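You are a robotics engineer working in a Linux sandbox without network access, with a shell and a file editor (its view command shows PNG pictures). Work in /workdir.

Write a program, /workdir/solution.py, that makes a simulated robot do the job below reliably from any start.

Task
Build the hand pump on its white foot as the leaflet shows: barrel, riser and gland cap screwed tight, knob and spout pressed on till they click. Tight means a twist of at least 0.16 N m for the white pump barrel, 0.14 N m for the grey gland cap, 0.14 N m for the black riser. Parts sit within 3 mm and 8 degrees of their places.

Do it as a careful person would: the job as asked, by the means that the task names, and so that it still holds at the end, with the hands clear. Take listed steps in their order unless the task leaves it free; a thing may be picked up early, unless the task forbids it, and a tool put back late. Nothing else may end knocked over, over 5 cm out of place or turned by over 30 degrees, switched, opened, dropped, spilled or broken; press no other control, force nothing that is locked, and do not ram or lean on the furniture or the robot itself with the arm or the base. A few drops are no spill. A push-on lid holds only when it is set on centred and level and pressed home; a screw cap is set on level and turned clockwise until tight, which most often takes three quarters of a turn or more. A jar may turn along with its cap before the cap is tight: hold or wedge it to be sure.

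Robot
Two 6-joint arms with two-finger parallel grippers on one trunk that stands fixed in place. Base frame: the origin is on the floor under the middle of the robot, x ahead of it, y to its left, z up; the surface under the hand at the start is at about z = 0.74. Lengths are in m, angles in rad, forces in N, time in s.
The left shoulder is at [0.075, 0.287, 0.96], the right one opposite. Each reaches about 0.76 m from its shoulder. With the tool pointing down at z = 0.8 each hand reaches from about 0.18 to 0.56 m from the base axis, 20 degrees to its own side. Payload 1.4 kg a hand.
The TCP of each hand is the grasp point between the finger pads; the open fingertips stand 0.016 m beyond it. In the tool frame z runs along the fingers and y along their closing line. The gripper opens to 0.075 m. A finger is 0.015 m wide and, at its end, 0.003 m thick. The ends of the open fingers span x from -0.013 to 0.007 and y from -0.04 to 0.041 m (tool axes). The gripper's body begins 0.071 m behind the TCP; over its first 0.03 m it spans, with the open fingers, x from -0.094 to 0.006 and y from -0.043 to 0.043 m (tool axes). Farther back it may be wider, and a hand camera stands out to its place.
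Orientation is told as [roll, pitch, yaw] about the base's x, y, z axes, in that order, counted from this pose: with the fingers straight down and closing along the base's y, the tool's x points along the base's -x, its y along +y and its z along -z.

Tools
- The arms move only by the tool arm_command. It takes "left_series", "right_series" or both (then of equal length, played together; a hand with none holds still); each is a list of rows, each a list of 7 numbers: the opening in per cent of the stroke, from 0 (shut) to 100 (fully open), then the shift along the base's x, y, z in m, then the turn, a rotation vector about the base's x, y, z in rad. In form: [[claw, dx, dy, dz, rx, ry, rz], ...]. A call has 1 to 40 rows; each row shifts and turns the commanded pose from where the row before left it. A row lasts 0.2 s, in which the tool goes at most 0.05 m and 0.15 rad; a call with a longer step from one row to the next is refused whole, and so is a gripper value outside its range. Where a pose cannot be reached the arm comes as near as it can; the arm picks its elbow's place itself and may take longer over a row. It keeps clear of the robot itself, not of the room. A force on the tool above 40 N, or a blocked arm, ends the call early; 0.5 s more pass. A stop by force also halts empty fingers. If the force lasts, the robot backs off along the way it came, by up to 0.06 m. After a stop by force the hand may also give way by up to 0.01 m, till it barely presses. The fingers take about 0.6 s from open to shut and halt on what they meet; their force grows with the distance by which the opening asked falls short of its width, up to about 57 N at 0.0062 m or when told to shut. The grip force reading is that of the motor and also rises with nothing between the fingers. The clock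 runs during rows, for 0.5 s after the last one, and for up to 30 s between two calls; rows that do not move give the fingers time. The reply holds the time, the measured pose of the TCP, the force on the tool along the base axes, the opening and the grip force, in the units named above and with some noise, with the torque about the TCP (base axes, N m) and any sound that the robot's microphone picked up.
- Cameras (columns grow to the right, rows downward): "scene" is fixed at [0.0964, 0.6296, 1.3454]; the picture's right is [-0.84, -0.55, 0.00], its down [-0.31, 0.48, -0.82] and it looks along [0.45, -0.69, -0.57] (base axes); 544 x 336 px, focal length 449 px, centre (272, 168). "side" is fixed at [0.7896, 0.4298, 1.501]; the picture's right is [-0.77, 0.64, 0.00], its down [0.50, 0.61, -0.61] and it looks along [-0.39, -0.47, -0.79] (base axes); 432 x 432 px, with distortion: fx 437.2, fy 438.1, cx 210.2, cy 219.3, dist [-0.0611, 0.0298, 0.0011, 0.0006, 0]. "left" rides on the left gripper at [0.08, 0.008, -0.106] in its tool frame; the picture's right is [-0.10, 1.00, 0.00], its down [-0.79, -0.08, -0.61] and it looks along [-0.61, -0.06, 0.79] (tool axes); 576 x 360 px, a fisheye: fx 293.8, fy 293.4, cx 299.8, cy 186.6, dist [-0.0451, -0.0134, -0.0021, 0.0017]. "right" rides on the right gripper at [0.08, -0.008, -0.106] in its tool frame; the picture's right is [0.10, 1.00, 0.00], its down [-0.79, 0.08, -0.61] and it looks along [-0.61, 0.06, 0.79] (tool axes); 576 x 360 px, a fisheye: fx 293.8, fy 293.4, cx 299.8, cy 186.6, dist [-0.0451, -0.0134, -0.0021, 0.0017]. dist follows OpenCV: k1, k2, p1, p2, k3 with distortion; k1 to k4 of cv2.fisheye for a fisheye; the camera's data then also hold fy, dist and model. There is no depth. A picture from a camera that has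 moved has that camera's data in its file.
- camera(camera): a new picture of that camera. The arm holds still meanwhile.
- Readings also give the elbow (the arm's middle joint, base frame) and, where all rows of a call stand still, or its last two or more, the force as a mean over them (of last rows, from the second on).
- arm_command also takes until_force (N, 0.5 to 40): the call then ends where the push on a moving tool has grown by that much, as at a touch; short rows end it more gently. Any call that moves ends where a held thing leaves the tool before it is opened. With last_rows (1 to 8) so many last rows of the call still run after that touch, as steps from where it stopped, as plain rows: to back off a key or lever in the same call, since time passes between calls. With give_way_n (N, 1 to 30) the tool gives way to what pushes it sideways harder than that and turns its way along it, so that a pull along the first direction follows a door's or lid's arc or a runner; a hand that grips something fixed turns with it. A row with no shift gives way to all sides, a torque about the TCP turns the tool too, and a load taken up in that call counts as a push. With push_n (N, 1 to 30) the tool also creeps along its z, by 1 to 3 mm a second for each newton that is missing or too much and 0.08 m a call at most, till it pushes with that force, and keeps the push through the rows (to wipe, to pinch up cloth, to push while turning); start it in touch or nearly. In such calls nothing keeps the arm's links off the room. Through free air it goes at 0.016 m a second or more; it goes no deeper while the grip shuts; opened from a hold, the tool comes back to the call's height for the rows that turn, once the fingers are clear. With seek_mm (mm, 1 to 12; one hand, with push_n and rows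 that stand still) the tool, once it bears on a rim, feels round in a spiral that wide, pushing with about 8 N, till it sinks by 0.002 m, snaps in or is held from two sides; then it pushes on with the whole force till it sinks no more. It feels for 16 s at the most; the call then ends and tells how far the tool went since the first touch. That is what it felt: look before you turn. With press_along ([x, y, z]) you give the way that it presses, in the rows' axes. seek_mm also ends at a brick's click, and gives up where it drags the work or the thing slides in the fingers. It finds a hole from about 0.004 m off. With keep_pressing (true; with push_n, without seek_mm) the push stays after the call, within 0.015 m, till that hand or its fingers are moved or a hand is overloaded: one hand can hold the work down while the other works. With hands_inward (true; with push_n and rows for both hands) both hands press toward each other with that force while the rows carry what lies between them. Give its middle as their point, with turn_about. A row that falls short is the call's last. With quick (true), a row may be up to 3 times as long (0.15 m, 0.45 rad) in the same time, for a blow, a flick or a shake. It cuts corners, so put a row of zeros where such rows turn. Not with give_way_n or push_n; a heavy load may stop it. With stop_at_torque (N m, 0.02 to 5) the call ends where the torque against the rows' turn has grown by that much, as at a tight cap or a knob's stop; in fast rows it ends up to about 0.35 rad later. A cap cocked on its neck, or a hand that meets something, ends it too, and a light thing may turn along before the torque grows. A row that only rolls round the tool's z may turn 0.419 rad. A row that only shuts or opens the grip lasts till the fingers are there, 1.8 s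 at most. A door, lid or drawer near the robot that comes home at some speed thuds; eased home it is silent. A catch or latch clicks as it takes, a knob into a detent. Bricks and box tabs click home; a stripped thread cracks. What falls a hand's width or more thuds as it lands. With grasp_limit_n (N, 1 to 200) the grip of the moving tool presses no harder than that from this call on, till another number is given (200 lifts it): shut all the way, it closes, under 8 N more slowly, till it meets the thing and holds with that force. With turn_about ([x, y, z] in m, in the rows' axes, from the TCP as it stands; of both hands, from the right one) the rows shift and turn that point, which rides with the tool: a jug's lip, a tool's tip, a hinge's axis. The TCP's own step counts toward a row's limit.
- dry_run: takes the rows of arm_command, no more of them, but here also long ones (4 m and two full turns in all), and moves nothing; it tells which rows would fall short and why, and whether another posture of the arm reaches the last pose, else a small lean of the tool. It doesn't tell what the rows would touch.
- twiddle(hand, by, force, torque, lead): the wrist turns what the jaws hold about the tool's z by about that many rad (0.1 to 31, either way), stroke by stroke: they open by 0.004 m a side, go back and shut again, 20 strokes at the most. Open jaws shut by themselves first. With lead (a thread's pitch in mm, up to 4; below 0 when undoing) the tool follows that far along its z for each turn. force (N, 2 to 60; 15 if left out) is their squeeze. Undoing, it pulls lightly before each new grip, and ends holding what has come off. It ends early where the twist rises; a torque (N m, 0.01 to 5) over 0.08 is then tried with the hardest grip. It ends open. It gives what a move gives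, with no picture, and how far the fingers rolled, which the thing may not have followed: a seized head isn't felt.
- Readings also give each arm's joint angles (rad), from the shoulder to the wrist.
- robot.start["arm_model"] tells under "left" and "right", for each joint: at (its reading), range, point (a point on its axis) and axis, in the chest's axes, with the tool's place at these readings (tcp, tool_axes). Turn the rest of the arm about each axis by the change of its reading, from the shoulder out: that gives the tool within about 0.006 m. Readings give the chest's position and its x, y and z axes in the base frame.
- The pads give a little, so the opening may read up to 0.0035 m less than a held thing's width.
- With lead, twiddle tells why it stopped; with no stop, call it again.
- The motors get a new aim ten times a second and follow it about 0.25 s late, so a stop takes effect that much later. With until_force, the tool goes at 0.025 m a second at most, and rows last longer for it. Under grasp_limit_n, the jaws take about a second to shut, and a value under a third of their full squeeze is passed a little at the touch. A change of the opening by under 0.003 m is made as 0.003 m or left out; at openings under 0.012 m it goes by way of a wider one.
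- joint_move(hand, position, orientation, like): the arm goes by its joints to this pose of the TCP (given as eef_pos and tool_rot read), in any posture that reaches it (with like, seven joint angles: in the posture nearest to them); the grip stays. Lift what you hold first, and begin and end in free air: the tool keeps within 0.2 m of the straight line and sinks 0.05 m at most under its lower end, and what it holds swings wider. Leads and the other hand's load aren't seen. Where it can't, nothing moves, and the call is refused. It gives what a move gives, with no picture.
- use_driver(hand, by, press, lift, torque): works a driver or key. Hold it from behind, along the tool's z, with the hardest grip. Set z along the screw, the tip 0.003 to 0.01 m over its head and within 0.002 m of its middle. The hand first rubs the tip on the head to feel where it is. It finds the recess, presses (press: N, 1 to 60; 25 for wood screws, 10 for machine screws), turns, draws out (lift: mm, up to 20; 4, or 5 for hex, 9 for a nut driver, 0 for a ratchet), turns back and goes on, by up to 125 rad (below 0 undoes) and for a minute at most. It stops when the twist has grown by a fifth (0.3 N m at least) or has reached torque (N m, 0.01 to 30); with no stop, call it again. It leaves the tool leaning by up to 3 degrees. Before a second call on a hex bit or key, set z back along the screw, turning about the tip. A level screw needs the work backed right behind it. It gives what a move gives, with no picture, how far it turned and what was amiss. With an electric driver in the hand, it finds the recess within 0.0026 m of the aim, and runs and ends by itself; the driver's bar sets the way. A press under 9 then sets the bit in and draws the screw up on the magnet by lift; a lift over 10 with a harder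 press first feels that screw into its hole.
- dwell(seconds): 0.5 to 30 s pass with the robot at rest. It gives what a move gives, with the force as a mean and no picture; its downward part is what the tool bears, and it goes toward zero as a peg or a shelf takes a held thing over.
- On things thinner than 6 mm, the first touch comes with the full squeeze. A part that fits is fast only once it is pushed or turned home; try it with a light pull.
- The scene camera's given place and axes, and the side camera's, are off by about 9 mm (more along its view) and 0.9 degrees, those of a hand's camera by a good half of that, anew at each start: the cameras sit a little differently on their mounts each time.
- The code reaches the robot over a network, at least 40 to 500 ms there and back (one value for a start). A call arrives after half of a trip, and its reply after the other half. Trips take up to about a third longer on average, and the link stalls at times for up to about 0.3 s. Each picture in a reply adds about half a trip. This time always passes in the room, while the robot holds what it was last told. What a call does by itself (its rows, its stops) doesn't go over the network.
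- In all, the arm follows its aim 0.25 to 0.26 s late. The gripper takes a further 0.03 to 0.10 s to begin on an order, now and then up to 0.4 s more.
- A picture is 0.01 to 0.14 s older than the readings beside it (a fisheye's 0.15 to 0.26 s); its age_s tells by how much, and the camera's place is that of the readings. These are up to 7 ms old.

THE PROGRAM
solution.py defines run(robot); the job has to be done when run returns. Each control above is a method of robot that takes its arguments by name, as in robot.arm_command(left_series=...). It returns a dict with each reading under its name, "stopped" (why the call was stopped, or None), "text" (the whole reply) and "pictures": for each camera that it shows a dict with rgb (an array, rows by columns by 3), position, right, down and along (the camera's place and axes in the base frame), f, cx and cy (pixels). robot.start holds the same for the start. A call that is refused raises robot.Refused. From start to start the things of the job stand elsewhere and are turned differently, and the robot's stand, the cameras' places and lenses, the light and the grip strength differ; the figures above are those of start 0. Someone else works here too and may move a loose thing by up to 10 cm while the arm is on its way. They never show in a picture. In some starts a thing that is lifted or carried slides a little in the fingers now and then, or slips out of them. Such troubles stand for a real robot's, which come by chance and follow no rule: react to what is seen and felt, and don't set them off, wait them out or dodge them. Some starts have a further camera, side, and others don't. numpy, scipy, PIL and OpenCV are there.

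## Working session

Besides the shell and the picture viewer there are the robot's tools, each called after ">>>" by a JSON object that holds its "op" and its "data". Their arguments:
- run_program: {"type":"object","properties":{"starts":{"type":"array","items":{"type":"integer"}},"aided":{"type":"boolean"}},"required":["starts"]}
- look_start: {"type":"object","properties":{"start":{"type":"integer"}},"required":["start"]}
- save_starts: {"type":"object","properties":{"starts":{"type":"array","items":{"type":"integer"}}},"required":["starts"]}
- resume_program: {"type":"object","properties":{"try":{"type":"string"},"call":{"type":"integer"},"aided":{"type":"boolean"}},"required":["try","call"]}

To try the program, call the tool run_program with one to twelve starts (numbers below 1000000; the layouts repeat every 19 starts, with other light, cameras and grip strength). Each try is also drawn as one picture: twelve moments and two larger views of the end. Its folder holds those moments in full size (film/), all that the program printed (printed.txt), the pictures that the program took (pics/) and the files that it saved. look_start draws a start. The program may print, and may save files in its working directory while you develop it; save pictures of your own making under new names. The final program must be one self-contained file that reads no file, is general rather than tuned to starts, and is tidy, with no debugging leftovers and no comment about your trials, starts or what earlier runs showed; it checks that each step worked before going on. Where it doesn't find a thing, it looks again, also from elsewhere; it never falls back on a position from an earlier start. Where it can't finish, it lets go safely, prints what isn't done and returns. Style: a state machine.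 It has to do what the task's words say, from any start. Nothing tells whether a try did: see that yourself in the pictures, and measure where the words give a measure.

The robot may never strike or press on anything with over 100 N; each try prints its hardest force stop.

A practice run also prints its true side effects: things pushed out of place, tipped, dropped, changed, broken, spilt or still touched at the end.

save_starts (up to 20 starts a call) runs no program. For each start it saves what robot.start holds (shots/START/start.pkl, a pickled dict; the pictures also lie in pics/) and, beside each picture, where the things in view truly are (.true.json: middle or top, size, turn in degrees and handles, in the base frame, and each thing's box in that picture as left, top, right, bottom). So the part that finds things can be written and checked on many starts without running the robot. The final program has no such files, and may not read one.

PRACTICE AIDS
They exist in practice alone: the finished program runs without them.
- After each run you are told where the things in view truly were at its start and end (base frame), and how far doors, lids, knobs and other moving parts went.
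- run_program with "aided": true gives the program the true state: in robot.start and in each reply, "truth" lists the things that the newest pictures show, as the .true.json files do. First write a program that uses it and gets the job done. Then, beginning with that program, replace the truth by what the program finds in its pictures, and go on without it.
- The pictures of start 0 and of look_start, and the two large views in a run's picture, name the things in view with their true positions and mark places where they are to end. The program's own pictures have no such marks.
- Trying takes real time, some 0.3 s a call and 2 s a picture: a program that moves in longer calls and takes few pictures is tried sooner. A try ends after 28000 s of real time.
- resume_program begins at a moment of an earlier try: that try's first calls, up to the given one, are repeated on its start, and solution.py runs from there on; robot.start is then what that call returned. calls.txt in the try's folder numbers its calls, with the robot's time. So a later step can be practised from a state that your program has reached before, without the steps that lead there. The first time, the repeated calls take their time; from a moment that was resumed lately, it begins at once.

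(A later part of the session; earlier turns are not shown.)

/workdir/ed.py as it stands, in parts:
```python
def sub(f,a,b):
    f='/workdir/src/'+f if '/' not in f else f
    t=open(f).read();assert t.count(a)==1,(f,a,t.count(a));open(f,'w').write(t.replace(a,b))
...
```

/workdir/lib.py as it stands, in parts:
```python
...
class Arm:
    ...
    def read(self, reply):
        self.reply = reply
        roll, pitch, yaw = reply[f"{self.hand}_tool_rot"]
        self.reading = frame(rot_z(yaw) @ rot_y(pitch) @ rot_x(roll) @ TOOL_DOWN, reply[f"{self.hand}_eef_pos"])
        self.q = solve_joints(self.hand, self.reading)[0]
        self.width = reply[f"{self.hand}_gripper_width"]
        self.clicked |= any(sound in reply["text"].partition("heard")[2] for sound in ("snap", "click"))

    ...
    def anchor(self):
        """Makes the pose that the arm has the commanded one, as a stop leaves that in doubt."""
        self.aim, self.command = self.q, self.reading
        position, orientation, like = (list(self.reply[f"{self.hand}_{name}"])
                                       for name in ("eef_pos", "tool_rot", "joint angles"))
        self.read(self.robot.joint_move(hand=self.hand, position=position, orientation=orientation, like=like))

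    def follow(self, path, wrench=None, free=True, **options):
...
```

```bash
cd /workdir && sed -n 205,216p runs/049_start186/log.txt | cut -c1-400; echo ...; sed -n 245,275p runs/049_start186/log.txt | cut -c1-400; echo; sed -n 214,240p runs/049_start204/log.txt | cut -c1-400; ls runs/049_start186; sed -n 712,730p runs/049_start186/calls.txt | cut -c1-600
```

```text
[695] APPROACH spout  |r t90 z47 ->seat
[700]   settle [-1.   0.3  0.3] 
[701]   straight [-4.  -0.8 -4.2]
[705]   grip 38 10.8 34.3
[706]   straight [-1.  -1.7 -2. ]
[707]   hold 0.613 [-1.2 -0.2  0.6 -1.3 -0.2  1.2] foot [True]
[707] SET_IN spout  |r t89 z42 ->seat
[713]   hold 0.554 [ 1.3 -0.5 -2.6  2.   0.8  0.5] foot [False, True]
[713] SET_IN spout  |r t90 z44 ->seat
[716]   STOP ['left hand out of reach, approached as far as the arm can: row 11 (row 11: the arm would meet the other arm; short by 0.01 m and 0.035 rad)']
[717] TROUBLE it found no way there; nothing moved Traceback (most recent call last):
  File "/workdir/dev/hook.py", line 86, in drive
...
               ~^^^^^^^^
           ~~~~~~~~~~~~^^
Refused: it found no way there; nothing moved

[717] RECOVER spout 
[719]   straight [-0.3 -0.1 -3.3]
[720]   hold 0.574 [-1.   0.1  1.7 -0.9 -0.9 -0.1] foot [False]
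[720] SET_IN spout  |r t89 z43 ->seat
[725]   hold 0.588 [ 0.7 -0.  -1.3  0.4  0.7 -0. ] foot [False, True]
[725]   lowest 2
[725]   opening [ 1.57 -0.36]
[727]   settle [-0.7 -0.4 -0.5] [ 0.9 -0.8 86.8] [0.4 0.1]
[728]   in [ 2.   0.6 75.1] [-0.  0.]
[730]   push 4 [ 1.   0.9 65.5] [-0.1  0.2] [-1.4 -1.1  4.4]
[733]   straight [-1.   3.  -1.4]
[733] VERIFY spout 
[734]   built 0.64 117 [ 1.5  0.4 66.3] [-1.3 -0.3] yaw 179
[736]   built 0.61 264 [ 1.5  0.4 67.1] [-2.  -0.1] yaw -180
[736] PRESS spout 
[741]   settle [ 0.8  0.1 -5. ] 
[742]   straight [ 1.9  1.9 -3.3]
[743]   straight [ 2.   2.2 -3.3]
[743]   stroke left tilt 10 arc -1 w 11 op 34 z 153
[744]   grip 200 11.1 58.3
[745]   push 10  [ 1.5 -0.9  1.8]
[746]   push 15  [ 0.4 -0.5  7.3]
[747]   SOUND heard: snap

[695]   built 0.84 74 [  0.5  -0.2 141.2] [-0.8  0.8] yaw -180
[697]   built 0.81 148 [  0.7  -0.2 142.4] [-1.1  0.4] yaw 178
[697] CK 8
[697] APPROACH spout  |r t90 z50 ->seat
[702]   straight [-2.8 -0.2 -2.3]
[705]   grip 38 10.9 30.9
[706]   straight [-2.4  0.3 -2.4]
[707]   hold 0.566 [-0.6 -0.3 -0.1  0.3 -0.8  1.6] foot [False]
[707] SET_IN spout  |r t89 z48 ->seat
[711]   STOP ['left hand out of reach, approached as far as the arm can: row 16 (row 16: the arm would meet the other arm; short by 0.02 m and 0.035 rad)']
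[715]   hold 0.553 [ 0.8 -0.5 -0.8 -1.7  1.5  0.5] foot [False, True]
[715]   lowest 2
[715]   opening [ 1.14 -0.14]
[717]   settle [-0.2 -0.8 -1.6] [ 0.8 -1.  85.7] [0.1 0.1]
[718]   in [ 1.4  0.3 78.7] [-0.4 -0.3]
[720]   push 4 [ 0.7  0.8 65.6] [0.1 0. ] [-2.4 -0.5  4.3]
[723]   straight [-2.   2.2 -1. ]
[723] VERIFY spout 
[724]   built 0.66 124 [ 1.5 -0.4 66.1] [-1.6 -0.6] yaw 178
[727]   built 0.60 214 [ 1.3 -0.  66.5] [-1.3  0. ] yaw 179
[727] PRESS spout 
[731]   settle [-1.8 -0.2  0.3] 
[732]   stroke left tilt 20 arc -1 w 11 op 34 z 153
[733]   grip 200 11.1 60.3
[734]   push 10  [ 0.3 -0.3 13.3]
[735]   SOUND heard: snap
[735]   push 15  [ 0.9 -1.8  8.4]
0.ck
1.ck
2.ck
3a.ck
3b.ck
3c.ck
3d.ck
3e.ck
3f.ck
4.ck
5.ck
6.ck
7.ck
8.ck
calls.txt
film
film.png
lags.pkl
log.pkl
log.txt
pics
printed.txt
solution.py
712 1729.3 s camera
713 1733.1 s arm_command
714 1748.4 s arm_command
715 1748.5 s camera
716 1751.6 s arm_command
717 1753.3 s arm_command
718 1755.3 s arm_command
719 1755.3 s camera
720 1764.1 s arm_command
721 1764.1 s camera
722 1767.6 s arm_command
723 1767.7 s camera
724 1771.9 s arm_command
725 1774.8 s arm_command
726 1777.2 s arm_command
727 1778.8 s arm_command
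728 1780.2 s arm_command
729 1781.8 s arm_command
730 1783.0 s arm_command
```

```bash
cd /workdir && cat dev/hook.py; cat dev/whole.py; cat build.py; cat dev/res.py
```

```text
# logging hooks for practice runs
from util import *
import lib,builtins,traceback,functools
LOG=open("log.txt","w");T0=time.process_time();REC=[];NC=[0]
def log(*a): builtins.print('[%d]'%NC[0],*[np.array2string(x,precision=2,suppress_small=True,max_line_width=200) if isinstance(x,np.ndarray) else ('%.3g'%x if isinstance(x,float) else x) for x in a],file=LOG,flush=True)
def mm(d): return np.r_[d[:3]*1e3,d[3:]/DEG].round(1)
def after(cls,name):
    def deco(f):
        old=getattr(cls,name)
        @functools.wraps(old)
        def new(self,*a,**k):
            r=old(self,*a,**k);f(self,r,*a,**k);return r
        setattr(cls,name,new)
    return deco
class Counting:
    def __init__(s,r): s.r=r;s.start=r.start;s.Refused=r.Refused
    def __getattr__(s,n):
        f=getattr(s.r,n)
        def g(*a,**k):
            NC[0]+=1;r=f(*a,**k)
            if r.get('stopped') or 'out of reach' in r['text']: log('  STOP',r.get('stopped') or [l[:260] for l in r['text'].split('\n') if 'reach' in l])
            for l in r['text'].split('\n'):
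                if any(w in l for w in ('sound','click','thud','crack','heard')): log('  SOUND',l[:160])
            return r
        return g
@after(Bench,'look')
def _(s,v,arm):
    REC.append(pack(v,arm,n=NC[0],ok=v.sighted,doubt=v.doubt,hold=s.hold and (s.hold.part.name,s.hold.pose),things={**{p.name:x.pose for p,x in s.loose.items()},**{p.name:x for p,x in s.built.items()}}))
@after(Bench,'survey')
def _(s,r):
    log('foot',s.foot[:2,3],*['%s %.2f'%(p.name.split()[-1],x.merit) for p,x in s.loose.items()])
@after(Bench,'hunt')
def _(s,r,p,*a): log('  hunt',p.name,r and '%.2f'%s.loose[p].merit,r and apply(s.loose[p].pose,p.shape.middle)*1e3)
@after(Job,'note')
def _(s,r,t): log('NOTE',t)
@after(Arm,'straight')
def _(s,r,tool,*a,**k):
    if r>2.5*MM and k.get('free',True): log('  straight',mm(difference(s.tool,tool))[:3])
@after(Arm,'settle')
def _(s,r,tool,onward,point=(0,0,0),**k): log('  settle',((apply(s.tool,np.array(point))-apply(tool,np.array(point)))*1e3).round(1),where(s))
def where(s):
    h=CUR[0].bench.hold
    if not h: return ''
    p=inverse(CUR[0].bench.foot)@s.tool@h.pose;return '%s %s'%(((p[:3,3]-h.part.seat*[1,1,0])*1e3).round(1),(p[:2,2]/DEG).round(1))
@after(Arm,'push')
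def _(s,r,tools,point,force,**k):
    if len(tools)!=4: log('  push',force,where(s),np.array(s.reply[s.hand+'_force']))
@after(Job,'feel_hold')
def _(s,r):
    if sys._getframe(2).f_code.co_name in('set_in','passes'): log('  in',where(s.bench.hold.arm))
@after(Bench,'lowest_hold')
def _(s,r,*a): log('  lowest',r*1e3)
@after(Bench,'sight_opening')
def _(s,r,v,h):
    if h: log('  opening',r[:2]*1e3)
@after(Bench,'sight_built')
def _(s,r,part,views):
    p=inverse(s.foot)@r.pose;log('  built %.2f %d'%(r.merit,r.count),((p[:3,3]-part.seat*[1,1,0])*1e3).round(1),(p[:2,2]/DEG).round(1),'yaw %.0f'%(np.arctan2(p[1,0],p[0,0])/DEG))
@after(Job,'reach_seated')
def _(s,r,*a): log('  stroke',r[0].arm.hand,'tilt %.0f arc %.0f w %.0f op %.0f z %.0f'%(np.arccos(-r[0].tool[2,2])/DEG,r[1][-1]/DEG,r[0].width*1e3,r[0].opening*1e3,(r[0].tool[2,3]-TABLE_Z)*1e3))
_st=Job.stroke
def st(s,*a):
    o=[]
    try:
        for t in _st(s,*a): o.append(t);yield t
    finally: log('   tw',' '.join('%d'%(t*100) for t in o))
Job.stroke=st
@after(Arm,'grip')
def _(s,r,f):
    if sys._getframe(3).f_code.co_name!='screw': log('  grip',f,s.width*1e3,s.reply[s.hand+'_finger_force'])
_sh=Bench.sight_hold
def sh(s,v):
    p=s.hold.pose;r=_sh(s,v);m=frame(place=s.hold.part.shape.middle);log('  hold',float(r),mm(difference(s.hold.pose@m,p@m)),'foot',[x.sighted for x in v]);REC[-len(v)]['hold']=(s.hold.part.name,s.hold.pose);return r
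Bench.sight_hold=sh
def legs(j):
    o='';g=j.grasps
    for l in j.legs or []:
        T=g.tools[l.kind,0];tau=np.arctan2(T[0,2],-T[2,2])/DEG if g.part.round else np.arccos(-T[2,2])/DEG
        o+=' |%s t%d z%d ->%s'%(l.hand[0],round(tau),(T@[0,0,.016,1])[2]*1e3,'seat' if l.goal.seat else '%d(%.2f,%.2f)'%(np.arccos(np.clip(l.goal.pose[2,2],-1,1))/DEG,*l.goal.pose[:2,3]))
    return o
def drive(j,state,stop=lambda j,s:False):
    try:
        while state and not stop(j,state):
            if state.__name__=='next_part' and j.todo and CK: checkpoint(j,'%d%s'%(9-len(j.todo),('' if j.todo[0] is not BARREL else chr(108-len(j.turns)) if len(j.turns)<12 else 'z')+('x' if j.turns[0][1] else 'y' if any(p is j.todo[0] for _,p in j.made_way) else '')))
            if state.__name__ not in('next_part','locate','plan','pick','carry'): log(state.__name__.upper(),j.part and j.part.name.split()[-1],legs(j) if state.__name__ in('approach','set_in','set_down') else '')
            try: state=state()
            except (Trouble,j.robot.Refused,ValueError) as t: log('TROUBLE',t,'' if isinstance(t,Trouble) else traceback.format_exc());j.troubles.append(str(t));state=j.recover if len(j.troubles)<17 else None
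    except Exception: log(traceback.format_exc());state=None
    return state
def save(j):
    pickle.dump((j.bench.foot,REC,{p.name:x for p,x in j.bench.built.items()}),open('log.pkl','wb'));log('cpu',time.process_time()-T0,'rss',__import__('resource').getrusage(0).ru_maxrss>>10)
def slim(v):
    w=copy(v);w.rgb=w.slope_x=w.slope_y=w.strokes=None;w.classes={'table':v.classes['table']};return w
def checkpoint(j,name):
    r=j.robot;j.robot=None
    for a in j.bench.arms.values():a.robot=None
    G=j.grasps,j.start,j.legs,j.outlook
    if name[0].isdigit(): j.grasps=j.start=j.legs=j.outlook=None
    for v in j.bench.surveyed: v.strokes=None
    V=j.bench.surveyed;j.bench.surveyed=[slim(v) for v in V]
    pickle.dump((j,NC[0]),open(name+'.ck','wb'));j.robot=r;j.bench.surveyed=V;j.grasps,j.start,j.legs,j.outlook=G;log('CK',name)
    for a in j.bench.arms.values():a.robot=r
def restore(robot,f):
    import io
    j,NC[0]=pickle.load(open(f,'rb'));j.robot=robot;byname={p.name:p for p in PARTS};b=j.bench
    for a in b.arms.values():a.robot=robot
    j.todo=[byname[p.name] for p in j.todo];b.loose={byname[p.name]:x for p,x in b.loose.items()};b.built={byname[p.name]:x for p,x in b.built.items()}
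    b.traces={byname[p.name]:x for p,x in b.traces.items()};j.made_way={(byname[p.name],byname[q.name]) for p,q in getattr(j,'made_way',())};j.turns=[(byname[p.name],w) for p,w in j.turns] if hasattr(j,'turns') else [(byname[p.name],[]) for p in [x for x in j.todo if PARTS.index(x)<3]+j.after_barrel[::-1]+[x for x in j.todo if PARTS.index(x)>=3]];b.reserved=[];j.part=j.part and byname[j.part.name]
    j.progress=getattr(j,'progress',None);b.handled={byname[p.name] for p in getattr(b,'handled',())}
    if b.hold:b.hold.part=byname[b.hold.part.name]
    if j.grasps:j.grasps.part=byname[j.grasps.part.name]
    return j
LAGS=[];CK=True
_ll=Lag.learn
def ll(s,q,ways,lead): LAGS.append((s.hand,NC[0],q,ways,lead,CUR and CUR[0].bench.hold and CUR[0].bench.hold.part.name));_ll(s,q,ways,lead)
Lag.learn=ll;CUR=[]
_dr=drive
def drive(j,*a,**k): CUR[:]=[j];return _dr(j,*a,**k)
_sv=save
def save(j): log('END todo',len(j.todo));_sv(j);pickle.dump(LAGS,open('lags.pkl','wb'))
import sys;sys.path.insert(0,'/workdir/dev')
from hook import *
def run(robot):
    j=Job(Counting(robot));drive(j,j.survey,lambda j,s:len(j.troubles)>7);save(j)
# build.py [final]: joins src/*.py into lib.py (and into solution.py with 'final')
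import glob,sys
t='\n\n'.join(open(f).read().strip('\n')+'\n' for f in sorted(glob.glob('/workdir/src/*.py')))
open('/workdir/lib.py','w').write(t)
if 'final' in sys.argv: open('/workdir/solution.py','w').write(t)
# res.py run ck [stop_todo]: writes a solution.py that resumes from a checkpoint
import sys,re
run,ck=sys.argv[1:3];left=sys.argv[3] if len(sys.argv)>3 else '0'
open('/workdir/solution.py','w').write('''import sys;sys.path.insert(0,'/workdir/dev')
from hook import *
def run(robot):
    j=restore(Counting(robot),'/workdir/runs/%s/%s.ck');drive(j,j.next_part,lambda j,s:len(j.troubles)>7 or 0<len(j.todo)<=%s);save(j)
'''%(run,ck,left))
print(run,re.search(r'\[(\d+)\] CK %s\n'%ck,open('/workdir/runs/%s/log.txt'%run).read()).group(1))
```

```bash
cd /workdir && grep -l "meet the other arm" runs/0[3-4]*/log.txt | wc -l; ls -d runs/0[3-4]*/log.txt | wc -l; grep -H "out of reach" runs/0[3-4]*/log.txt | cut -c1-260; grep -H "no way there" runs/0*/log.txt | grep TROUBLE | cut -c1-120
```

```text
3
76
runs/030_start2/log.txt:[161]   STOP out of reach
runs/033_start17/log.txt:[668]   STOP ["right hand out of reach, approached as far as the arm can: row 13 (row 13: the arm would meet the robot's body; short by 0.004 m and 0.017 rad)"]
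runs/040_start138/log.txt:[703]   STOP ["right hand out of reach, approached as far as the arm can: row 1 (row 1: the arm can't take that pose from this posture; short by 0.005 m and 0.017 rad)"]
runs/043_start143/log.txt:[446]   STOP ["right hand out of reach, approached as far as the arm can: row 1 (row 1: the arm can't take that pose from this posture; short by 0.0 m and 0.052 rad)"]
runs/048_start185/log.txt:[770]   STOP ['left hand out of reach, approached as far as the arm can: row 19 (row 19: the arm would meet the other arm; short by 0.008 m and 0.0 rad)']
runs/048_start185/log.txt:[772]   STOP ['left hand out of reach, approached as far as the arm can: row 2 (row 2: the arm would meet the other arm; short by 0.004 m and 0.035 rad)']
runs/049_start186/log.txt:[716]   STOP ['left hand out of reach, approached as far as the arm can: row 11 (row 11: the arm would meet the other arm; short by 0.01 m and 0.035 rad)']
runs/049_start204/log.txt:[711]   STOP ['left hand out of reach, approached as far as the arm can: row 16 (row 16: the arm would meet the other arm; short by 0.02 m and 0.035 rad)']
runs/032_start12/log.txt:[975] TROUBLE it found no way there; nothing moved
runs/032_start12/log.txt:[1170] TROUBLE it found no way there; nothing moved
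runs/049_start186/log.txt:[717] TROUBLE it found no way there; nothing moved Traceback (most recent call last):
```

```bash
cd /workdir && cat src/75_planning.py
```

```text
# ---------------------------------------------------------------------------- planning grasps

SPINS = np.arange(24) * 15 * DEG
FINGER_GAP = 5.5 * MM
STANDOFF = 60 * MM


def strain(value, bad, good, slack=0.0):
    """A cost that grows from 0 to 1 as a value sinks from good to bad, grows on through the slack,
    and is endless beyond."""
    return np.where(value > bad - slack, (np.maximum(good - value, 0) / (good - bad)) ** 2, np.inf)


def ways_out(tools):
    """The two directions in which a hand may leave a grasp: backward, or mainly upward."""
    return np.stack([-tools[..., :3, 2], unit(UP - 0.3 * tools[..., :3, 2])])


class Grasps:
    """The ways to hold a part across its centre line, as poses of the tool in the part's frame.

    A row holds one kind of grasp at each spin about the axis, if the part is round; spins of
    one kind are the same to the part, so it may be taken at one and left at another. The first
    row is kept for the grasp that a hand has at present."""
    PAD_POINTS = np.array([(0, 0), (0, 6), (0, 10), (0, 12.5), (3, 12), (-3, 12)]) * MM

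    def __init__(self, part):
        self.part = part
        kinds = [*self.by_bands(), *(() if part.round else self.by_bend())]
        tools, widths, costs = (np.array(x) for x in zip(*kinds))
        openings = np.minimum(widths + 2 * FINGER_GAP, Arm.STROKE)
        fits = np.concatenate([self.gap(tools[i:i + 1000], widths[i:i + 1000], slack=2.5 * MM) > -1.2 * MM
                               for i in range(0, len(tools), 1000)])
        rows = np.append(0, np.flatnonzero(fits))
        self.spins = frame(rot_z(SPINS if part.round else SPINS[:1]))
        self.tools, self.widths, self.openings = self.spins @ tools[rows, None], widths[rows], openings[rows]
        self.costs = np.append(np.inf, costs[fits])
        self.above = {}
        self.daring = 0.0  # by how much the gripper may cut into its safety margin

    def by_bands(self):
        """Tool poses, widths and costs; the more of a band lies well within the pads, the better."""
        part = self.part
        for low, high, radius in part.bands:
            band = line(UP * low, UP * high, 40)
            heights = np.linspace(low + 3 * MM, high - 2 * MM, int((high - low) / (13 * MM)) + 2)
            bulky = radius > 16 * MM and high - low > 20 * MM
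            for height, tilt, (x, z) in product(heights, np.arange(-180, 180, 10) * DEG, self.PAD_POINTS):
                tool = tilted_tool(UP * height, 0, tilt) @ frame(place=(-x, 0, -z))
                across, _, along = apply(inverse(tool), band).T
                contact = (high - low) * np.mean((abs(across) < 6 * MM) & (abs(along - 2 * MM) < 13 * MM))
                if contact > 4.5 * MM and not (bulky and z > 11 * MM):
                    cost = (1.5 * ramp(contact, 13 * MM, 4.5 * MM) ** 2 + (0.6 + 4 * bulky) * ramp(z, 6 * MM, 13 * MM)
                            + 5 * abs(height - part.shape.middle[2]))
                    for spin in SPINS[:1] if part.round else SPINS:
                        yield frame(rot_z(spin)) @ tool, 2 * radius, cost

    def by_bend(self):
        """The spout may be held flat by its bend, which leaves no doubt about where it points; or
        with one finger inside its hook, to get it out of a tight spot."""
        spout, headings = self.part.shape, (0, np.pi)
        for (index, cost), heading, tilt in product(((5, -0.7), (9, -1.1)), headings, np.arange(-50, 71, 10) * DEG):
            yield tilted_tool(spout.path[index], heading, tilt), 2 * spout.tube, cost
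        for index, heading, tilt, side in product(range(6, 26, 3), headings, np.arange(50, 131, 20) * DEG, (1, -1)):
            tube = frame(rot_between(UP, spout.tangents[index]) @ rot_z(np.pi / 2), spout.path[index])
            tool = tube @ tilted_tool(np.zeros(3), heading, side * tilt) @ frame(place=(0, 0, -12 * MM))
            yield tool, 2 * spout.tube + 1.5 * MM, 1.5 + 0.05 * index

    def square(self):
        """Which kinds have the part's axis between the fingers, as it has to be for putting it in."""
        sideways = inverse(self.tools[:, 0])[:, 1]
        return (abs(sideways[:, 2]) < 0.45) & (abs(sideways[:, 3]) < 25 * MM)

    def adopt(self, hold):
        self.tools[0], self.widths[0] = self.spins @ inverse(hold.pose), hold.width + MM
        self.openings[0] = min(self.widths[0] + 2 * FINGER_GAP, Arm.STROKE)
        self.above = {}

    def shun(self, kind):
        """Makes a kind of grasp that went wrong dearer, and those like it."""
        steps = difference(self.tools[:, 0], self.tools[kind, 0])
        self.costs += 0.6 * ((norm(steps[:, :3]) < 8 * MM) & (norm(steps[:, 3:]) < 12 * DEG))

    def gap(self, tools, widths, slack=0.0):
        """How far the gripper stays from the part itself."""
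        girth = np.where(SKIN_OPENS.any(axis=1), SKIN_GIRTH / 2 - slack * (SKIN_GIRTH > 0), SKIN_GIRTH)
        return (self.part.shape.distance(gripper_points(tools, widths)) - girth).min(axis=-1)

    def above_table(self, pose):
        """Which grasps stay above the table with the part at this pose."""
        key = tuple(np.round(pose[2], 4))
        if key not in self.above:
            ups = np.einsum("i,ksij->ksj", pose[2], self.tools)
            heights = (ups[..., :3] @ (SKIN + SKIN_OPENS * self.openings[:, None, None]).transpose(0, 2, 1)
                       - SKIN_GIRTH / 2).min(axis=-1)
            lowest = TABLE_Z - np.where(np.isinf(self.costs), 4 * MM, 1.5 * MM)
            self.above[key] = heights + ups[..., 3] > lowest[:, None]
        return self.above[key]


@dataclass
class Reach:
    """How a hand gets round a part: the tool's pose, the way out, the opening, the part's width."""
    arm: Arm
    tool: np.ndarray
    way: np.ndarray
    opening: float
    width: float

    def outside(self, share=1.0):
        return shifted(self.tool, share * STANDOFF * self.way)

    def turned(self, centre, turns):
        """The tool's poses when it is turned about the vertical through the centre."""
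        return [turned_about(self.tool, centre, rot_z(turn)) for turn in turns]


class Stand:
    """A pose at which a part is taken or left, with the cost of each kind of grasp there.
    The costs go by the arms' reach alone until the stand is checked for room. A part that is
    left at a lean settles into another stand, its rest."""

    def __init__(self, bench, grasps, pose, cost=0.0, seat=False, rest=None):
        self.bench, self.grasps, self.pose, self.cost, self.seat = bench, grasps, pose, cost, seat
        self.rest, self.checked = rest or self, False
        self.costs = np.array([self.spin_costs(hand)[0].min(axis=1) for hand in HANDS])

    def check(self):
        self.checked = True
        self.costs = np.array([self.spin_costs(hand)[0].min(axis=1) for hand in HANDS])
        return self

    def taking(self):
        """What it costs each hand to take the part from here by each kind of grasp."""
        return self.costs + self.grasps.costs

    def spin_costs(self, hand, kinds=None):
        """The cost of each grasp, and the better way out of it."""
        grasps, part, arm = self.grasps, self.grasps.part, self.bench.arms[hand]
        costs, ways = np.full(grasps.tools.shape[:2], np.inf), np.zeros(grasps.tools.shape[:2], int)
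        allowed = grasps.above_table(self.pose).copy()
        if self.seat:
            allowed[~grasps.square()] = False
        if kinds is not None:
            allowed[~np.isin(np.arange(len(allowed)), kinds)] = False
        if not allowed.any():
            return costs, ways
        tools = self.pose @ grasps.tools[allowed]
        q, margin = arm.model.joints(tools, rough=True)
        if self.seat:
            margin = np.minimum(margin, arm.model.joints(shifted(tools, UP * (part.entry + 20 * MM)), rough=True)[1])
        aside = abs(q[:, 4] - np.pi / 2)
        wrist_bend = 0.12 * (aside ** 2 + q[:, 5] ** 2) + ramp(aside, 0.9, 1.4) ** 2
        costs[allowed] = 5 * strain(margin, 0.06, 0.28) + wrist_bend
        if self.checked and np.isfinite(costs).any():
            kept = np.isfinite(costs)
            extra, ways[kept] = self.room_costs(arm, np.nonzero(kept)[0], self.pose @ grasps.tools[kept])
            costs[kept] += extra
        return costs, ways

    def room_costs(self, arm, kinds, tools):
        bench, grasps, part = self.bench, self.grasps, self.grasps.part
        bodies, openings = bench.bodies(without=part), grasps.openings[kinds]
        q = arm.model.joints(tools, rough=True)[0]
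        room, above = bench.room(arm, tools, q, openings, bodies)
        if self.seat:
            room = np.minimum(room, bench.room(arm, tools, q, grasps.widths[kinds], bodies)[0])
        lenient = np.where(kinds == 0, 2 * MM, 0)
        costs = (3 * strain(room + lenient, 0.5 * MM, 7 * MM, grasps.daring)
                 + ramp(above, 5 * MM, 0.5 * MM) ** 2 + 4 * ramp(above, 0.8 * MM, -1.5 * MM))
        options = np.full((2, len(tools)), np.inf)
        hooked = not part.round and self.pose[2, 2] > 0.5  # a finger that rises would lift the spout by its hook
        for option, way in zip(options, ways_out(tools)[:1 if hooked else 2]):
            live = np.isfinite(costs)
            option[live] = 0
            for share, least in ((1, 9 * MM), (0.6, 3 * MM), (0.25, 0.5 * MM)):
                if live.any():
                    backed = shifted(tools[live], way[live] * share * STANDOFF)
                    q, margin = arm.model.joints(backed, rough=True)
                    room = bench.room(arm, backed, q, openings[live], bodies)[0] + lenient[live]
                    gap = grasps.gap(inverse(self.pose) @ backed, openings[live]) + lenient[live]
                    cramp = np.maximum(strain(room, least, least + 5 * MM, grasps.daring), strain(gap, MM, 6 * MM))
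                    option[live] = np.maximum(option[live], cramp + strain(margin, 0.05, 0.12))
                    live = np.isfinite(option)
        return costs + options.min(axis=0), (options + [[0], [0.05]]).argmin(axis=0)

    def allows(self, hand, kind):
        return np.isfinite(self.spin_costs(hand, [kind])[0]).any()

    def grasp(self, hand, kind):
        """The reach for the best spin of this kind of grasp."""
        costs, ways = self.spin_costs(hand, [kind])
        spin = costs[kind].argmin()
        if np.isinf(costs[kind, spin]):
            raise Trouble("there is no room for the hand")
        return self.reach(hand, kind, spin, ways[kind, spin])

    def reach(self, hand, kind, spin, way, turns=(0,)):
        """The fingers open as wide as is of use, and as the room allows through these turns."""
        bench, grasps, arm = self.bench, self.grasps, self.bench.arms[hand]
        tool = self.pose @ grasps.tools[kind, spin]
        way = ways_out(tool)[way]
        tools = np.array([shifted(tool, share * STANDOFF * way) for share in (0.25, 0.5, 1)]
                         + [turned_about(tool, self.pose[:3, 3], rot_z(turn)) for turn in turns])
        openings = np.minimum(grasps.openings[kind] + np.arange(0, 13, 3) * MM, Arm.STROKE)
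        q, bodies = arm.model.joints(tools)[0], bench.bodies(without=grasps.part)
        rooms = np.array([np.min(bench.room(arm, tools, q, opening, bodies), axis=1) for opening in openings])
        roomy = (rooms >= np.minimum(rooms[0] - 0.3 * MM, (openings[:, None] - grasps.widths[kind]) / 2)).all(axis=1)
        return Reach(arm, tool, way, openings[roomy].max(), grasps.widths[kind])


@dataclass
class Leg:
    """One carry: the hand, its kind of grasp, and where it leaves the part."""
    hand: str
    kind: int
    goal: Stand


def taking_stand(bench, grasps, pose):
    """The stand of a part that is to be taken. Where a round one is hard to take, the spins
    between the usual ones are tried as well."""
    stands = [Stand(bench, grasps, pose).check()]
    if grasps.part.round and stands[0].taking().min() > 3:
        stands += [Stand(bench, grasps, pose @ frame(rot_z(share * SPINS[1]))).check() for share in np.arange(1, 5) / 5]
    return min(stands, key=lambda stand: stand.taking().min())


def seat_stands(bench, grasps):
    """Loose parts may be let go a little above their seat; the spout may go in turned aside."""
    part = grasps.part
    raised = UP * {"loose": min(0.45 * part.entry, 7 * MM), "screw": part.perch - MM, "click": 0}[part.joint]
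    stands = []
    for turn in (0,) if part.round else np.arange(-120, 121, 15) * DEG:
        pose = shifted(bench.seat(part, turn), raised)
        if part.round or bench.distance(apply(pose, part.shape.path), bench.bodies(without=part)).min() > 14 * MM:
            stands.append(Stand(bench, grasps, pose, 0.5 * abs(turn) + 0.5 * (turn != 0), seat=True))
    return stands


def relay_stands(bench, grasps):
    """Poses on free patches of the table where a part may wait for a new grasp."""
    part, ground, bodies = grasps.part, bench.ground, bench.bodies(without=grasps.part) + bench.reserved
    inside = ndimage.distance_transform_edt(ground.inside)[::4, ::4] * ground.CELL
    cells = ground.cells[::4, ::4]
    room = np.minimum(inside + 10 * MM, 0.075)
    for body in bodies:
        outline = apply(body.pose, np.vstack(body.shape.lumps))[:, :2]
        room = np.minimum(room, norm(cells[..., None, :2] - outline).min(axis=-1))
    room[bodies[0].distance(cells) < 0] = 0
    near, far = np.sort([norm(cells - arm_base(hand) * [1, 1, 0] - UP * TABLE_Z) for hand in HANDS], axis=0)
    worth = np.where((room > part.shape.radius + 12 * MM) & (near < 0.6), room - 0.15 * near - 0.05 * far, -1)
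    brink = ramp(np.minimum(*ground.margins())[::4, ::4] * ground.CELL, 0.11, 0.03)
    stands = []
    for _ in range(12):
        spot = np.unravel_index(worth.argmax(), worth.shape)
        if worth[spot] == -1:
            break
        worth[norm(cells - cells[spot]) < 65 * MM] = -1
        for rest in part.rests:
            skin = apply(rest, part.skin)
            footing = np.ptp(skin[skin[:, 2] < skin[:, 2].min() + 0.8 * MM, :2], axis=0).max()
            on_end = part.round and abs(rest[2, 2]) > 0.99
            for yaw in (0,) if on_end else SPINS[::2]:
                pose = frame(rot_z(yaw), cells[spot] * [1, 1, 0]) @ rest
                points = apply(pose, part.skin[::5])
                room_left = bench.distance(points, bodies).min()
                if room_left > 10 * MM and ground.inside[ground.index(points)].all():
                    cost = (3 * ramp(footing, 12 * MM, 4 * MM) + 0.5 * (not on_end)
                            + ramp(room_left, 30 * MM, 10 * MM) + brink[spot])
                    stands.append(Stand(bench, grasps, pose, cost))
    return stands


def leaning_stands(relays):
    """Leaving a round part on its side at a slight lean spares the hand some of its turn."""
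    stands = []
    for relay in relays:
        part, pose = relay.grasps.part, relay.pose
        if part.round and abs(pose[2, 2]) < 0.3:
            pose = turned_about(pose, apply(pose, part.shape.middle), pose[:3, :3] @ rot_y(10 * DEG) @ pose[:3, :3].T)
            pose = shifted(pose, (TABLE_Z - apply(pose, part.skin)[:, 2].min()) * UP)
            stands.append(Stand(relay.bench, relay.grasps, pose, relay.cost + 2, rest=relay))
    return stands


def cheapest_route(taken, relays, seats, kind_costs, direct):
    """The legs by way of up to three relays to a seat, and their cost, given the cost for each hand
    to take the part by each kind of grasp, and whether it may go to the seat directly."""
    stands = relays + seats
    costs, extras = np.array([stand.costs for stand in stands]), np.array([stand.cost for stand in stands])
    origins, rounds, best = None, [], (np.inf, 0, 0)
    for count in range(4 if relays else 1):
        totals = (costs + taken).reshape(len(stands), -1)
        values = totals.min(axis=1) + extras
        rounds.append((totals.argmin(axis=1), origins))
        last = len(relays) + values[len(relays):].argmin()
        if count or direct:
            best = min(best, (values[last], count, last))
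        if relays:
            onward = np.array([relay.rest.costs for relay in relays]) + values[:len(relays), None, None]
            taken, origins = onward.min(axis=0) + kind_costs + 2.5, onward.argmin(axis=0).ravel()
    value, count, index = best
    legs = []
    for choices, origins in rounds[count::-1] if np.isfinite(value) else []:
        side, kind = divmod(choices[index], len(kind_costs))
        legs.insert(0, Leg(HANDS[side], kind, stands[index]))
        index = None if origins is None else origins[choices[index]]
    return legs, value


def plan_route(bench, grasps, taken):
    """The legs that take a part to its seat; it waits on the table only where that pays, or
    where other parts are to come first."""
    seats, relays = seat_stands(bench, grasps), []
    widenings = [(3.5, lambda: relay_stands(bench, grasps)), (20, lambda: leaning_stands(relays))]
    while seats:
        legs, value = cheapest_route(taken, relays, seats, grasps.costs, not bench.coming)
        unchecked = {stand for leg in legs for stand in (leg.goal, leg.goal.rest) if not stand.checked}
        for stand in unchecked:
            stand.check()
        if not unchecked:
            if not widenings or value < widenings[0][0]:
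                return legs, value
            relays += widenings.pop(0)[1]()
    return [], np.inf


def shut_in(stand, later):
    """Whether a part would later be much harder to take from its stand than it is now."""
    return taking_stand(later, stand.grasps, stand.pose).taking().min() > stand.taking().min() + 1.5


def in_the_way(stand):
    """The loose parts that make it much harder to take a part from its stand, each with the
    gripper's bodies along the way that they block."""
    bare = copy(stand.bench)
    bare.loose = {}
    alone = taking_stand(bare, stand.grasps, stand.pose)
    if stand.taking().min() <= alone.taking().min() + 3:
        return []
    side, kind = np.unravel_index(alone.taking().argmin(), alone.costs.shape)
    reach = alone.grasp(HANDS[side], kind)
    way = [body for share in (0, 0.5, 1) for body in gripper_bodies(reach.outside(share), reach.opening)]
    return [(part, way) for part, sighting in stand.bench.loose.items() if part is not stand.grasps.part
            and min(body.distance(apply(sighting.pose, part.skin)).min() for body in way) < 8 * MM]


def plan_stroke(bench, grasps, pose, angle):
    """The best reach to turn a seated part through as much of an angle as may be, and the turns
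    that it allows."""
    turns = np.linspace(0, angle, int(abs(angle) / SPINS[1] - 1e-6) + 2)
    stands = [Stand(bench, grasps, pose @ frame(rot_z(turn))) for turn in (turns[:1] if grasps.part.round else turns)]
    leans, options = angle_between(grasps.tools[:, 0, :3, 2], -UP), []
    for stand in stands:
        stand.checked = True
    for hand in HANDS:
        worst, ways = first, _ = stands[0].spin_costs(hand)
        for count in range(1, len(turns)):
            worst = np.maximum(worst, np.roll(first, count, axis=1) if grasps.part.round
                               else stands[count].spin_costs(hand, np.flatnonzero(np.isfinite(worst)))[0])
            totals = worst + (grasps.costs + 0.5 * leans)[:, None] + 8 / count
            kind, spin = np.unravel_index(totals.argmin(), totals.shape)
            options.append((totals[kind, spin], count, hand, kind, spin, ways[kind, spin]))
    cost, count, *choice = min(options)
    if np.isinf(cost):
        raise Trouble("no hand can turn it")
    return stands[0].reach(*choice, turns[:count + 1]), turns[:count + 1]
```

```bash
cd /workdir && cat > e.py <<'E'
from ed import *
sub('src/45_motion.py','''        self.read(self.robot.joint_move(hand=self.hand, position=position, orientation=orientation, like=like))
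''','''        with suppress(self.robot.Refused):
            self.read(self.robot.joint_move(hand=self.hand, position=position, orientation=orientation, like=like))
''')
E
python e.py; cat ed.py; python build.py; grep -n -B3 -A3 "joint_move" lib.py; awk 'length>120' lib.py; cp dev/whole.py solution.py; sed -i 's/len(j.troubles)>7/len(j.troubles)>99/' solution.py; cat solution.py
```

```text
def sub(f,a,b):
    f='/workdir/src/'+f if '/' not in f else f
    t=open(f).read();assert t.count(a)==1,(f,a,t.count(a));open(f,'w').write(t.replace(a,b))
def between(f,a,b,new):
    f='/workdir/src/'+f if '/' not in f else f
    t=open(f).read();assert t.count(a)==1,(f,a,t.count(a));i=t.index(a);j=t.index(b,i) if b else len(t);open(f,'w').write(t[:i]+new+t[j:])
998-        position, orientation, like = (list(self.reply[f"{self.hand}_{name}"])
999-                                       for name in ("eef_pos", "tool_rot", "joint angles"))
1000-        with suppress(self.robot.Refused):
1001:            self.read(self.robot.joint_move(hand=self.hand, position=position, orientation=orientation, like=like))
1002-
1003-    def follow(self, path, wrench=None, free=True, **options):
1004-        """Takes the joints along a path, aiming ahead by their lag and by what it takes to bear on
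import sys;sys.path.insert(0,'/workdir/dev')
from hook import *
def run(robot):
    j=Job(Counting(robot));drive(j,j.survey,lambda j,s:len(j.troubles)>99);save(j)
```

>>> {"op": "run_program", "data": {"starts": [190,191,192,193,194,195]}}

```text
start 190: the program ran to its end; ended at 1773 s after 754 calls; force stops 0; side effects: none; picture: runs/050_start190/film.png
truly, at the start (base frame, m): green strainer middle [0.4, 0.004, 0.751], turned -174.0 degrees; red inlet valve middle [0.641, -0.006, 0.751], turned 86.0 degrees; yellow outlet valve middle [0.353, -0.081, 0.751], turned 117.0 degrees; pump plunger middle [0.505, 0.302, 0.782], turned 104.0 degrees; white pump barrel middle [0.611, 0.179, 0.764], turned 178.0 degrees; black riser middle [0.603, 0.107, 0.757], turned 15.0 degrees; grey gland cap middle [0.37, 0.091, 0.749], turned 141.0 degrees; blue pump knob middle [0.383, 0.243, 0.753], turned 179.0 degrees; swivel spout middle [0.399, -0.29, 0.748], turned 17.0 degrees; black dust cap middle [0.405, -0.365, 0.75], turned -90.0 degrees; round charger middle [0.485, -0.37, 0.757], turned -90.0 degrees; red blade fuse middle [0.385, -0.447, 0.754], turned -90.0 degrees; battery voltmeter middle [0.56, -0.37, 0.754], turned -90.0 degrees; blue blade fuse middle [0.385, -0.495, 0.754], turned -90.0 degrees
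truly, at the end (base frame, m): green strainer middle [0.49, 0.07, 0.781], turned -164.0 degrees; red inlet valve middle [0.489, 0.07, 0.79], turned 81.0 degrees; yellow outlet valve middle [0.491, -0.015, 0.782], turned 116.0 degrees; pump plunger middle [0.49, 0.07, 0.853], turned 73.0 degrees; white pump barrel middle [0.49, 0.07, 0.813], turned 61.0 degrees; black riser middle [0.49, -0.015, 0.796], turned 147.0 degrees; grey gland cap middle [0.49, 0.07, 0.852], turned 135.0 degrees; blue pump knob middle [0.49, 0.071, 0.896], turned 162.0 degrees; swivel spout middle [0.469, -0.016, 0.854], turned -88.0 degrees; black dust cap middle [0.405, -0.365, 0.75], turned -90.0 degrees; red blade fuse middle [0.385, -0.447, 0.754], turned -90.0 degrees; round charger middle [0.485, -0.37, 0.757], turned -90.0 degrees; blue blade fuse middle [0.385, -0.495, 0.754], turned -90.0 degrees; orange blade fuse middle [0.385, -0.543, 0.754], turned -90.0 degrees; battery voltmeter middle [0.56, -0.37, 0.754], turned -90.0 degrees; switch panel fascia middle [0.52, -0.58, 0.782], turned -90.0 degrees

start 191: the program ran to its end; ended at 2260 s after 946 calls; force stops 0; side effects: none; picture: runs/050_start191/film.png
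truly, at the start (base frame, m): green strainer middle [0.468, 0.392, 0.751], turned -128.0 degrees; red inlet valve middle [0.42, -0.138, 0.751], turned 165.0 degrees; yellow outlet valve middle [0.438, 0.038, 0.751], turned 149.0 degrees; pump plunger middle [0.573, 0.293, 0.782], turned -99.0 degrees; white pump barrel middle [0.731, 0.104, 0.764], turned -118.0 degrees; black riser middle [0.603, -0.034, 0.757], turned -84.0 degrees; grey gland cap middle [0.472, 0.313, 0.749], turned -79.0 degrees; blue pump knob middle [0.471, 0.174, 0.753], turned -28.0 degrees; swivel spout middle [0.485, 0.121, 0.748], turned 32.0 degrees; blue blade fuse middle [0.485, -0.395, 0.754], turned -90.0 degrees; red blade fuse middle [0.485, -0.347, 0.754], turned -90.0 degrees; orange blade fuse middle [0.485, -0.443, 0.754], turned -90.0 degrees; black dust cap middle [0.505, -0.265, 0.75], turned -90.0 degrees; round charger middle [0.585, -0.27, 0.757], turned -90.0 degrees; switch panel fascia middle [0.62, -0.48, 0.782], turned -90.0 degrees; battery voltmeter middle [0.66, -0.27, 0.754], turned -90.0 degrees
truly, at the end (base frame, m): green strainer middle [0.589, 0.169, 0.781], turned -150.0 degrees; pump plunger middle [0.59, 0.17, 0.853], turned 104.0 degrees; white pump barrel middle [0.59, 0.17, 0.813], turned 94.0 degrees; black riser middle [0.59, 0.085, 0.796], turned 178.0 degrees; grey gland cap middle [0.59, 0.17, 0.852], turned -99.0 degrees; blue pump knob middle [0.59, 0.169, 0.896], turned -29.0 degrees; swivel spout middle [0.569, 0.086, 0.854], turned -93.0 degrees; blue blade fuse middle [0.485, -0.395, 0.754], turned -90.0 degrees; red blade fuse middle [0.485, -0.347, 0.754], turned -90.0 degrees; orange blade fuse middle [0.485, -0.443, 0.754],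 turned -90.0 degrees; black dust cap middle [0.505, -0.265, 0.75], turned -90.0 degrees; round charger middle [0.585, -0.27, 0.757], turned -90.0 degrees; switch panel fascia middle [0.62, -0.48, 0.782], turned -90.0 degrees; battery voltmeter middle [0.66, -0.27, 0.754], turned -90.0 degrees

start 192: the program ran to its end; ended at 1761 s after 732 calls; force stops 0; side effects: none; picture: runs/050_start192/film.png
truly, at the start (base frame, m): green strainer middle [0.589, 0.021, 0.751], turned 178.0 degrees; red inlet valve middle [0.538, -0.233, 0.751], turned 53.0 degrees; yellow outlet valve middle [0.297, -0.117, 0.751], turned 31.0 degrees; pump plunger middle [0.687, -0.165, 0.782], turned 155.0 degrees; white pump barrel middle [0.384, -0.055, 0.764], turned -128.0 degrees; black riser middle [0.394, -0.253, 0.757], turned -149.0 degrees; grey gland cap middle [0.527, 0.049, 0.749], turned -46.0 degrees; blue pump knob middle [0.659, 0.086, 0.753], turned 115.0 degrees; swivel spout middle [0.427, -0.345, 0.748], turned 101.0 degrees; round charger middle [0.187, -0.428, 0.757], turned -135.0 degrees; black dust cap middle [0.134, -0.368, 0.75], turned -135.0 degrees; battery voltmeter middle [0.24, -0.481, 0.754], turned -135.0 degrees; leaflet middle [0.626, -0.448, 0.873], turned -129.0 degrees
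truly, at the end (base frame, m): green strainer middle [0.502, -0.12, 0.781], turned 162.0 degrees; red inlet valve middle [0.501, -0.12, 0.79], turned 83.0 degrees; yellow outlet valve middle [0.442, -0.18, 0.782], turned -1.0 degrees; pump plunger middle [0.503, -0.12, 0.853], turned 167.0 degrees; white pump barrel middle [0.502, -0.12, 0.813], turned 118.0 degrees; black riser middle [0.442, -0.18, 0.796], turned -68.0 degrees; grey gland cap middle [0.502, -0.12, 0.852], turned -48.0 degrees; blue pump knob middle [0.503, -0.12, 0.896], turned 82.0 degrees; swivel spout middle [0.427, -0.165, 0.854], turned -137.0 degrees; battery voltmeter middle [0.24, -0.481, 0.754], turned -135.0 degrees; round charger middle [0.187, -0.428, 0.757], turned -135.0 degrees; leaflet middle [0.626, -0.448, 0.873], turned -129.0 degrees; black dust cap middle [0.134, -0.368, 0.75], turned -135.0 degrees; leaflet middle [0.268, -0.763, 0.873], turned -135.0 degrees; switch panel fascia middle [0.064, -0.601, 0.782], turned -135.0 degrees

start 193: the program ran to its end; ended at 2028 s after 770 calls; force stops 0; side effects: none; picture: runs/050_start193/film.png
truly, at the start (base frame, m): green strainer middle [0.376, -0.068, 0.751], turned 143.0 degrees; red inlet valve middle [0.589, -0.036, 0.751], turned -145.0 degrees; yellow outlet valve middle [0.343, 0.118, 0.751], turned -17.0 degrees; pump plunger middle [0.424, 0.274, 0.782], turned -138.0 degrees; white pump barrel middle [0.523, 0.273, 0.764], turned -102.0 degrees; black riser middle [0.641, 0.043, 0.757], turned 151.0 degrees; grey gland cap middle [0.442, 0.174, 0.749], turned 51.0 degrees; blue pump knob middle [0.452, 0.334, 0.753], turned 0.0 degrees; swivel spout middle [0.522, -0.178,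 0.748], turned 179.0 degrees; black dust cap middle [0.405, -0.365, 0.75], turned -90.0 degrees; round charger middle [0.485, -0.37, 0.757], turned -90.0 degrees; red blade fuse middle [0.385, -0.447, 0.754], turned -90.0 degrees; battery voltmeter middle [0.56, -0.37, 0.754], turned -90.0 degrees
truly, at the end (base frame, m): green strainer middle [0.49, 0.07, 0.781], turned 175.0 degrees; red inlet valve middle [0.489, 0.071, 0.79], turned -127.0 degrees; yellow outlet valve middle [0.491, -0.016, 0.782], turned -49.0 degrees; pump plunger middle [0.49, 0.07, 0.853], turned -169.0 degrees; white pump barrel middle [0.49, 0.07, 0.813], turned -13.0 degrees; black riser middle [0.49, -0.015, 0.796], turned -150.0 degrees; grey gland cap middle [0.49, 0.07, 0.852], turned 19.0 degrees; blue pump knob middle [0.49, 0.07, 0.896], turned -31.0 degrees; swivel spout middle [0.469, -0.015, 0.854], turned -91.0 degrees; black dust cap middle [0.405, -0.365, 0.75], turned -90.0 degrees; red blade fuse middle [0.385, -0.447, 0.754], turned -90.0 degrees; blue blade fuse middle [0.385, -0.495, 0.754], turned -90.0 degrees; round charger middle [0.485, -0.37, 0.757], turned -90.0 degrees; orange blade fuse middle [0.385, -0.543, 0.754], turned -90.0 degrees; battery voltmeter middle [0.56, -0.37, 0.754], turned -90.0 degrees; switch panel fascia middle [0.52, -0.58, 0.782], turned -90.0 degrees

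start 194: the program ran to its end; ended at 2200 s after 843 calls; force stops 0; side effects: none; picture: runs/050_start194/film.png
truly, at the start (base frame, m): green strainer middle [0.442, -0.293, 0.751], turned -146.0 degrees; red inlet valve middle [0.443, 0.001, 0.751], turned -95.0 degrees; yellow outlet valve middle [0.498, 0.075, 0.751], turned -94.0 degrees; pump plunger middle [0.565, 0.147, 0.782], turned 143.0 degrees; white pump barrel middle [0.745, 0.23, 0.764], turned 174.0 degrees; black riser middle [0.433, -0.195, 0.757], turned 48.0 degrees; grey gland cap middle [0.452, -0.058, 0.749], turned 177.0 degrees; blue pump knob middle [0.498, 0.158, 0.753], turned 85.0 degrees; swivel spout middle [0.508, -0.305, 0.748], turned -54.0 degrees; black dust cap middle [0.505, -0.415, 0.75], turned -90.0 degrees; round charger middle [0.585, -0.42, 0.757], turned -90.0 degrees; red blade fuse middle [0.485, -0.497, 0.754], turned -90.0 degrees; blue blade fuse middle [0.485, -0.545, 0.754], turned -90.0 degrees; battery voltmeter middle [0.66, -0.42, 0.754], turned -90.0 degrees
truly, at the end (base frame, m): green strainer middle [0.59, 0.02, 0.781], turned -108.0 degrees; yellow outlet valve middle [0.59, -0.065, 0.782], turned -96.0 degrees; pump plunger middle [0.59, 0.021, 0.853], turned 131.0 degrees; white pump barrel middle [0.59, 0.02, 0.813], turned -114.0 degrees; black riser middle [0.59, -0.065, 0.796], turned 151.0 degrees; grey gland cap middle [0.59, 0.02, 0.852], turned -174.0 degrees; blue pump knob middle [0.59, 0.021, 0.896], turned 67.0 degrees; swivel spout middle [0.569, -0.066, 0.854], turned -88.0 degrees; black dust cap middle [0.505, -0.415, 0.75], turned -90.0 degrees; red blade fuse middle [0.485, -0.497, 0.754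], turned -90.0 degrees; blue blade fuse middle [0.485, -0.545, 0.754], turned -90.0 degrees; round charger middle [0.585, -0.42, 0.757], turned -90.0 degrees; orange blade fuse middle [0.485, -0.593, 0.754], turned -90.0 degrees; battery voltmeter middle [0.66, -0.42, 0.754], turned -90.0 degrees; switch panel fascia middle [0.62, -0.63, 0.782], turned -90.0 degrees

start 195: the program ran to its end; ended at 2051 s after 835 calls; force stops 0; side effects: none; picture: runs/050_start195/film.png
truly, at the start (base frame, m): green strainer middle [0.536, -0.17, 0.751], turned 66.0 degrees; red inlet valve middle [0.394, -0.018, 0.751], turned 79.0 degrees; yellow outlet valve middle [0.469, 0.024, 0.748], turned 83.0 degrees; pump plunger middle [0.649, 0.034, 0.782], turned -49.0 degrees; white pump barrel middle [0.55, 0.175, 0.764], turned 131.0 degrees; black riser middle [0.44, -0.095, 0.757], turned 7.0 degrees; grey gland cap middle [0.446, 0.169, 0.749], turned 3.0 degrees; blue pump knob middle [0.675, 0.219, 0.753], turned 36.0 degrees; swivel spout middle [0.616, -0.317, 0.748], turned 53.0 degrees; black dust cap middle [0.455, -0.415, 0.75], turned -90.0 degrees; round charger middle [0.535, -0.42, 0.757], turned -90.0 degrees; red blade fuse middle [0.435, -0.497, 0.754], turned -90.0 degrees
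truly, at the end (base frame, m): green strainer middle [0.539, 0.02, 0.781], turned 78.0 degrees; red inlet valve middle [0.539, 0.019, 0.79], turned 92.0 degrees; yellow outlet valve middle [0.54, -0.065, 0.782], turned -149.0 degrees; pump plunger middle [0.54, 0.019, 0.853], turned -41.0 degrees; white pump barrel middle [0.54, 0.02, 0.813], turned 103.0 degrees; black riser middle [0.54, -0.065, 0.796], turned -167.0 degrees; grey gland cap middle [0.54, 0.02, 0.852], turned -18.0 degrees; blue pump knob middle [0.54, 0.019, 0.896], turned 20.0 degrees; swivel spout middle [0.519, -0.064, 0.854], turned -92.0 degrees; black dust cap middle [0.455, -0.415, 0.75], turned -90.0 degrees; red blade fuse middle [0.435, -0.497, 0.754], turned -90.0 degrees; round charger middle [0.535, -0.42, 0.757], turned -90.0 degrees; blue blade fuse middle [0.435, -0.545, 0.754], turned -90.0 degrees; orange blade fuse middle [0.435, -0.593, 0.754], turned -90.0 degrees; battery voltmeter middle [0.61, -0.42, 0.754], turned -90.0 degrees; switch panel fascia middle [0.57, -0.63, 0.782], turned -90.0 degrees
```

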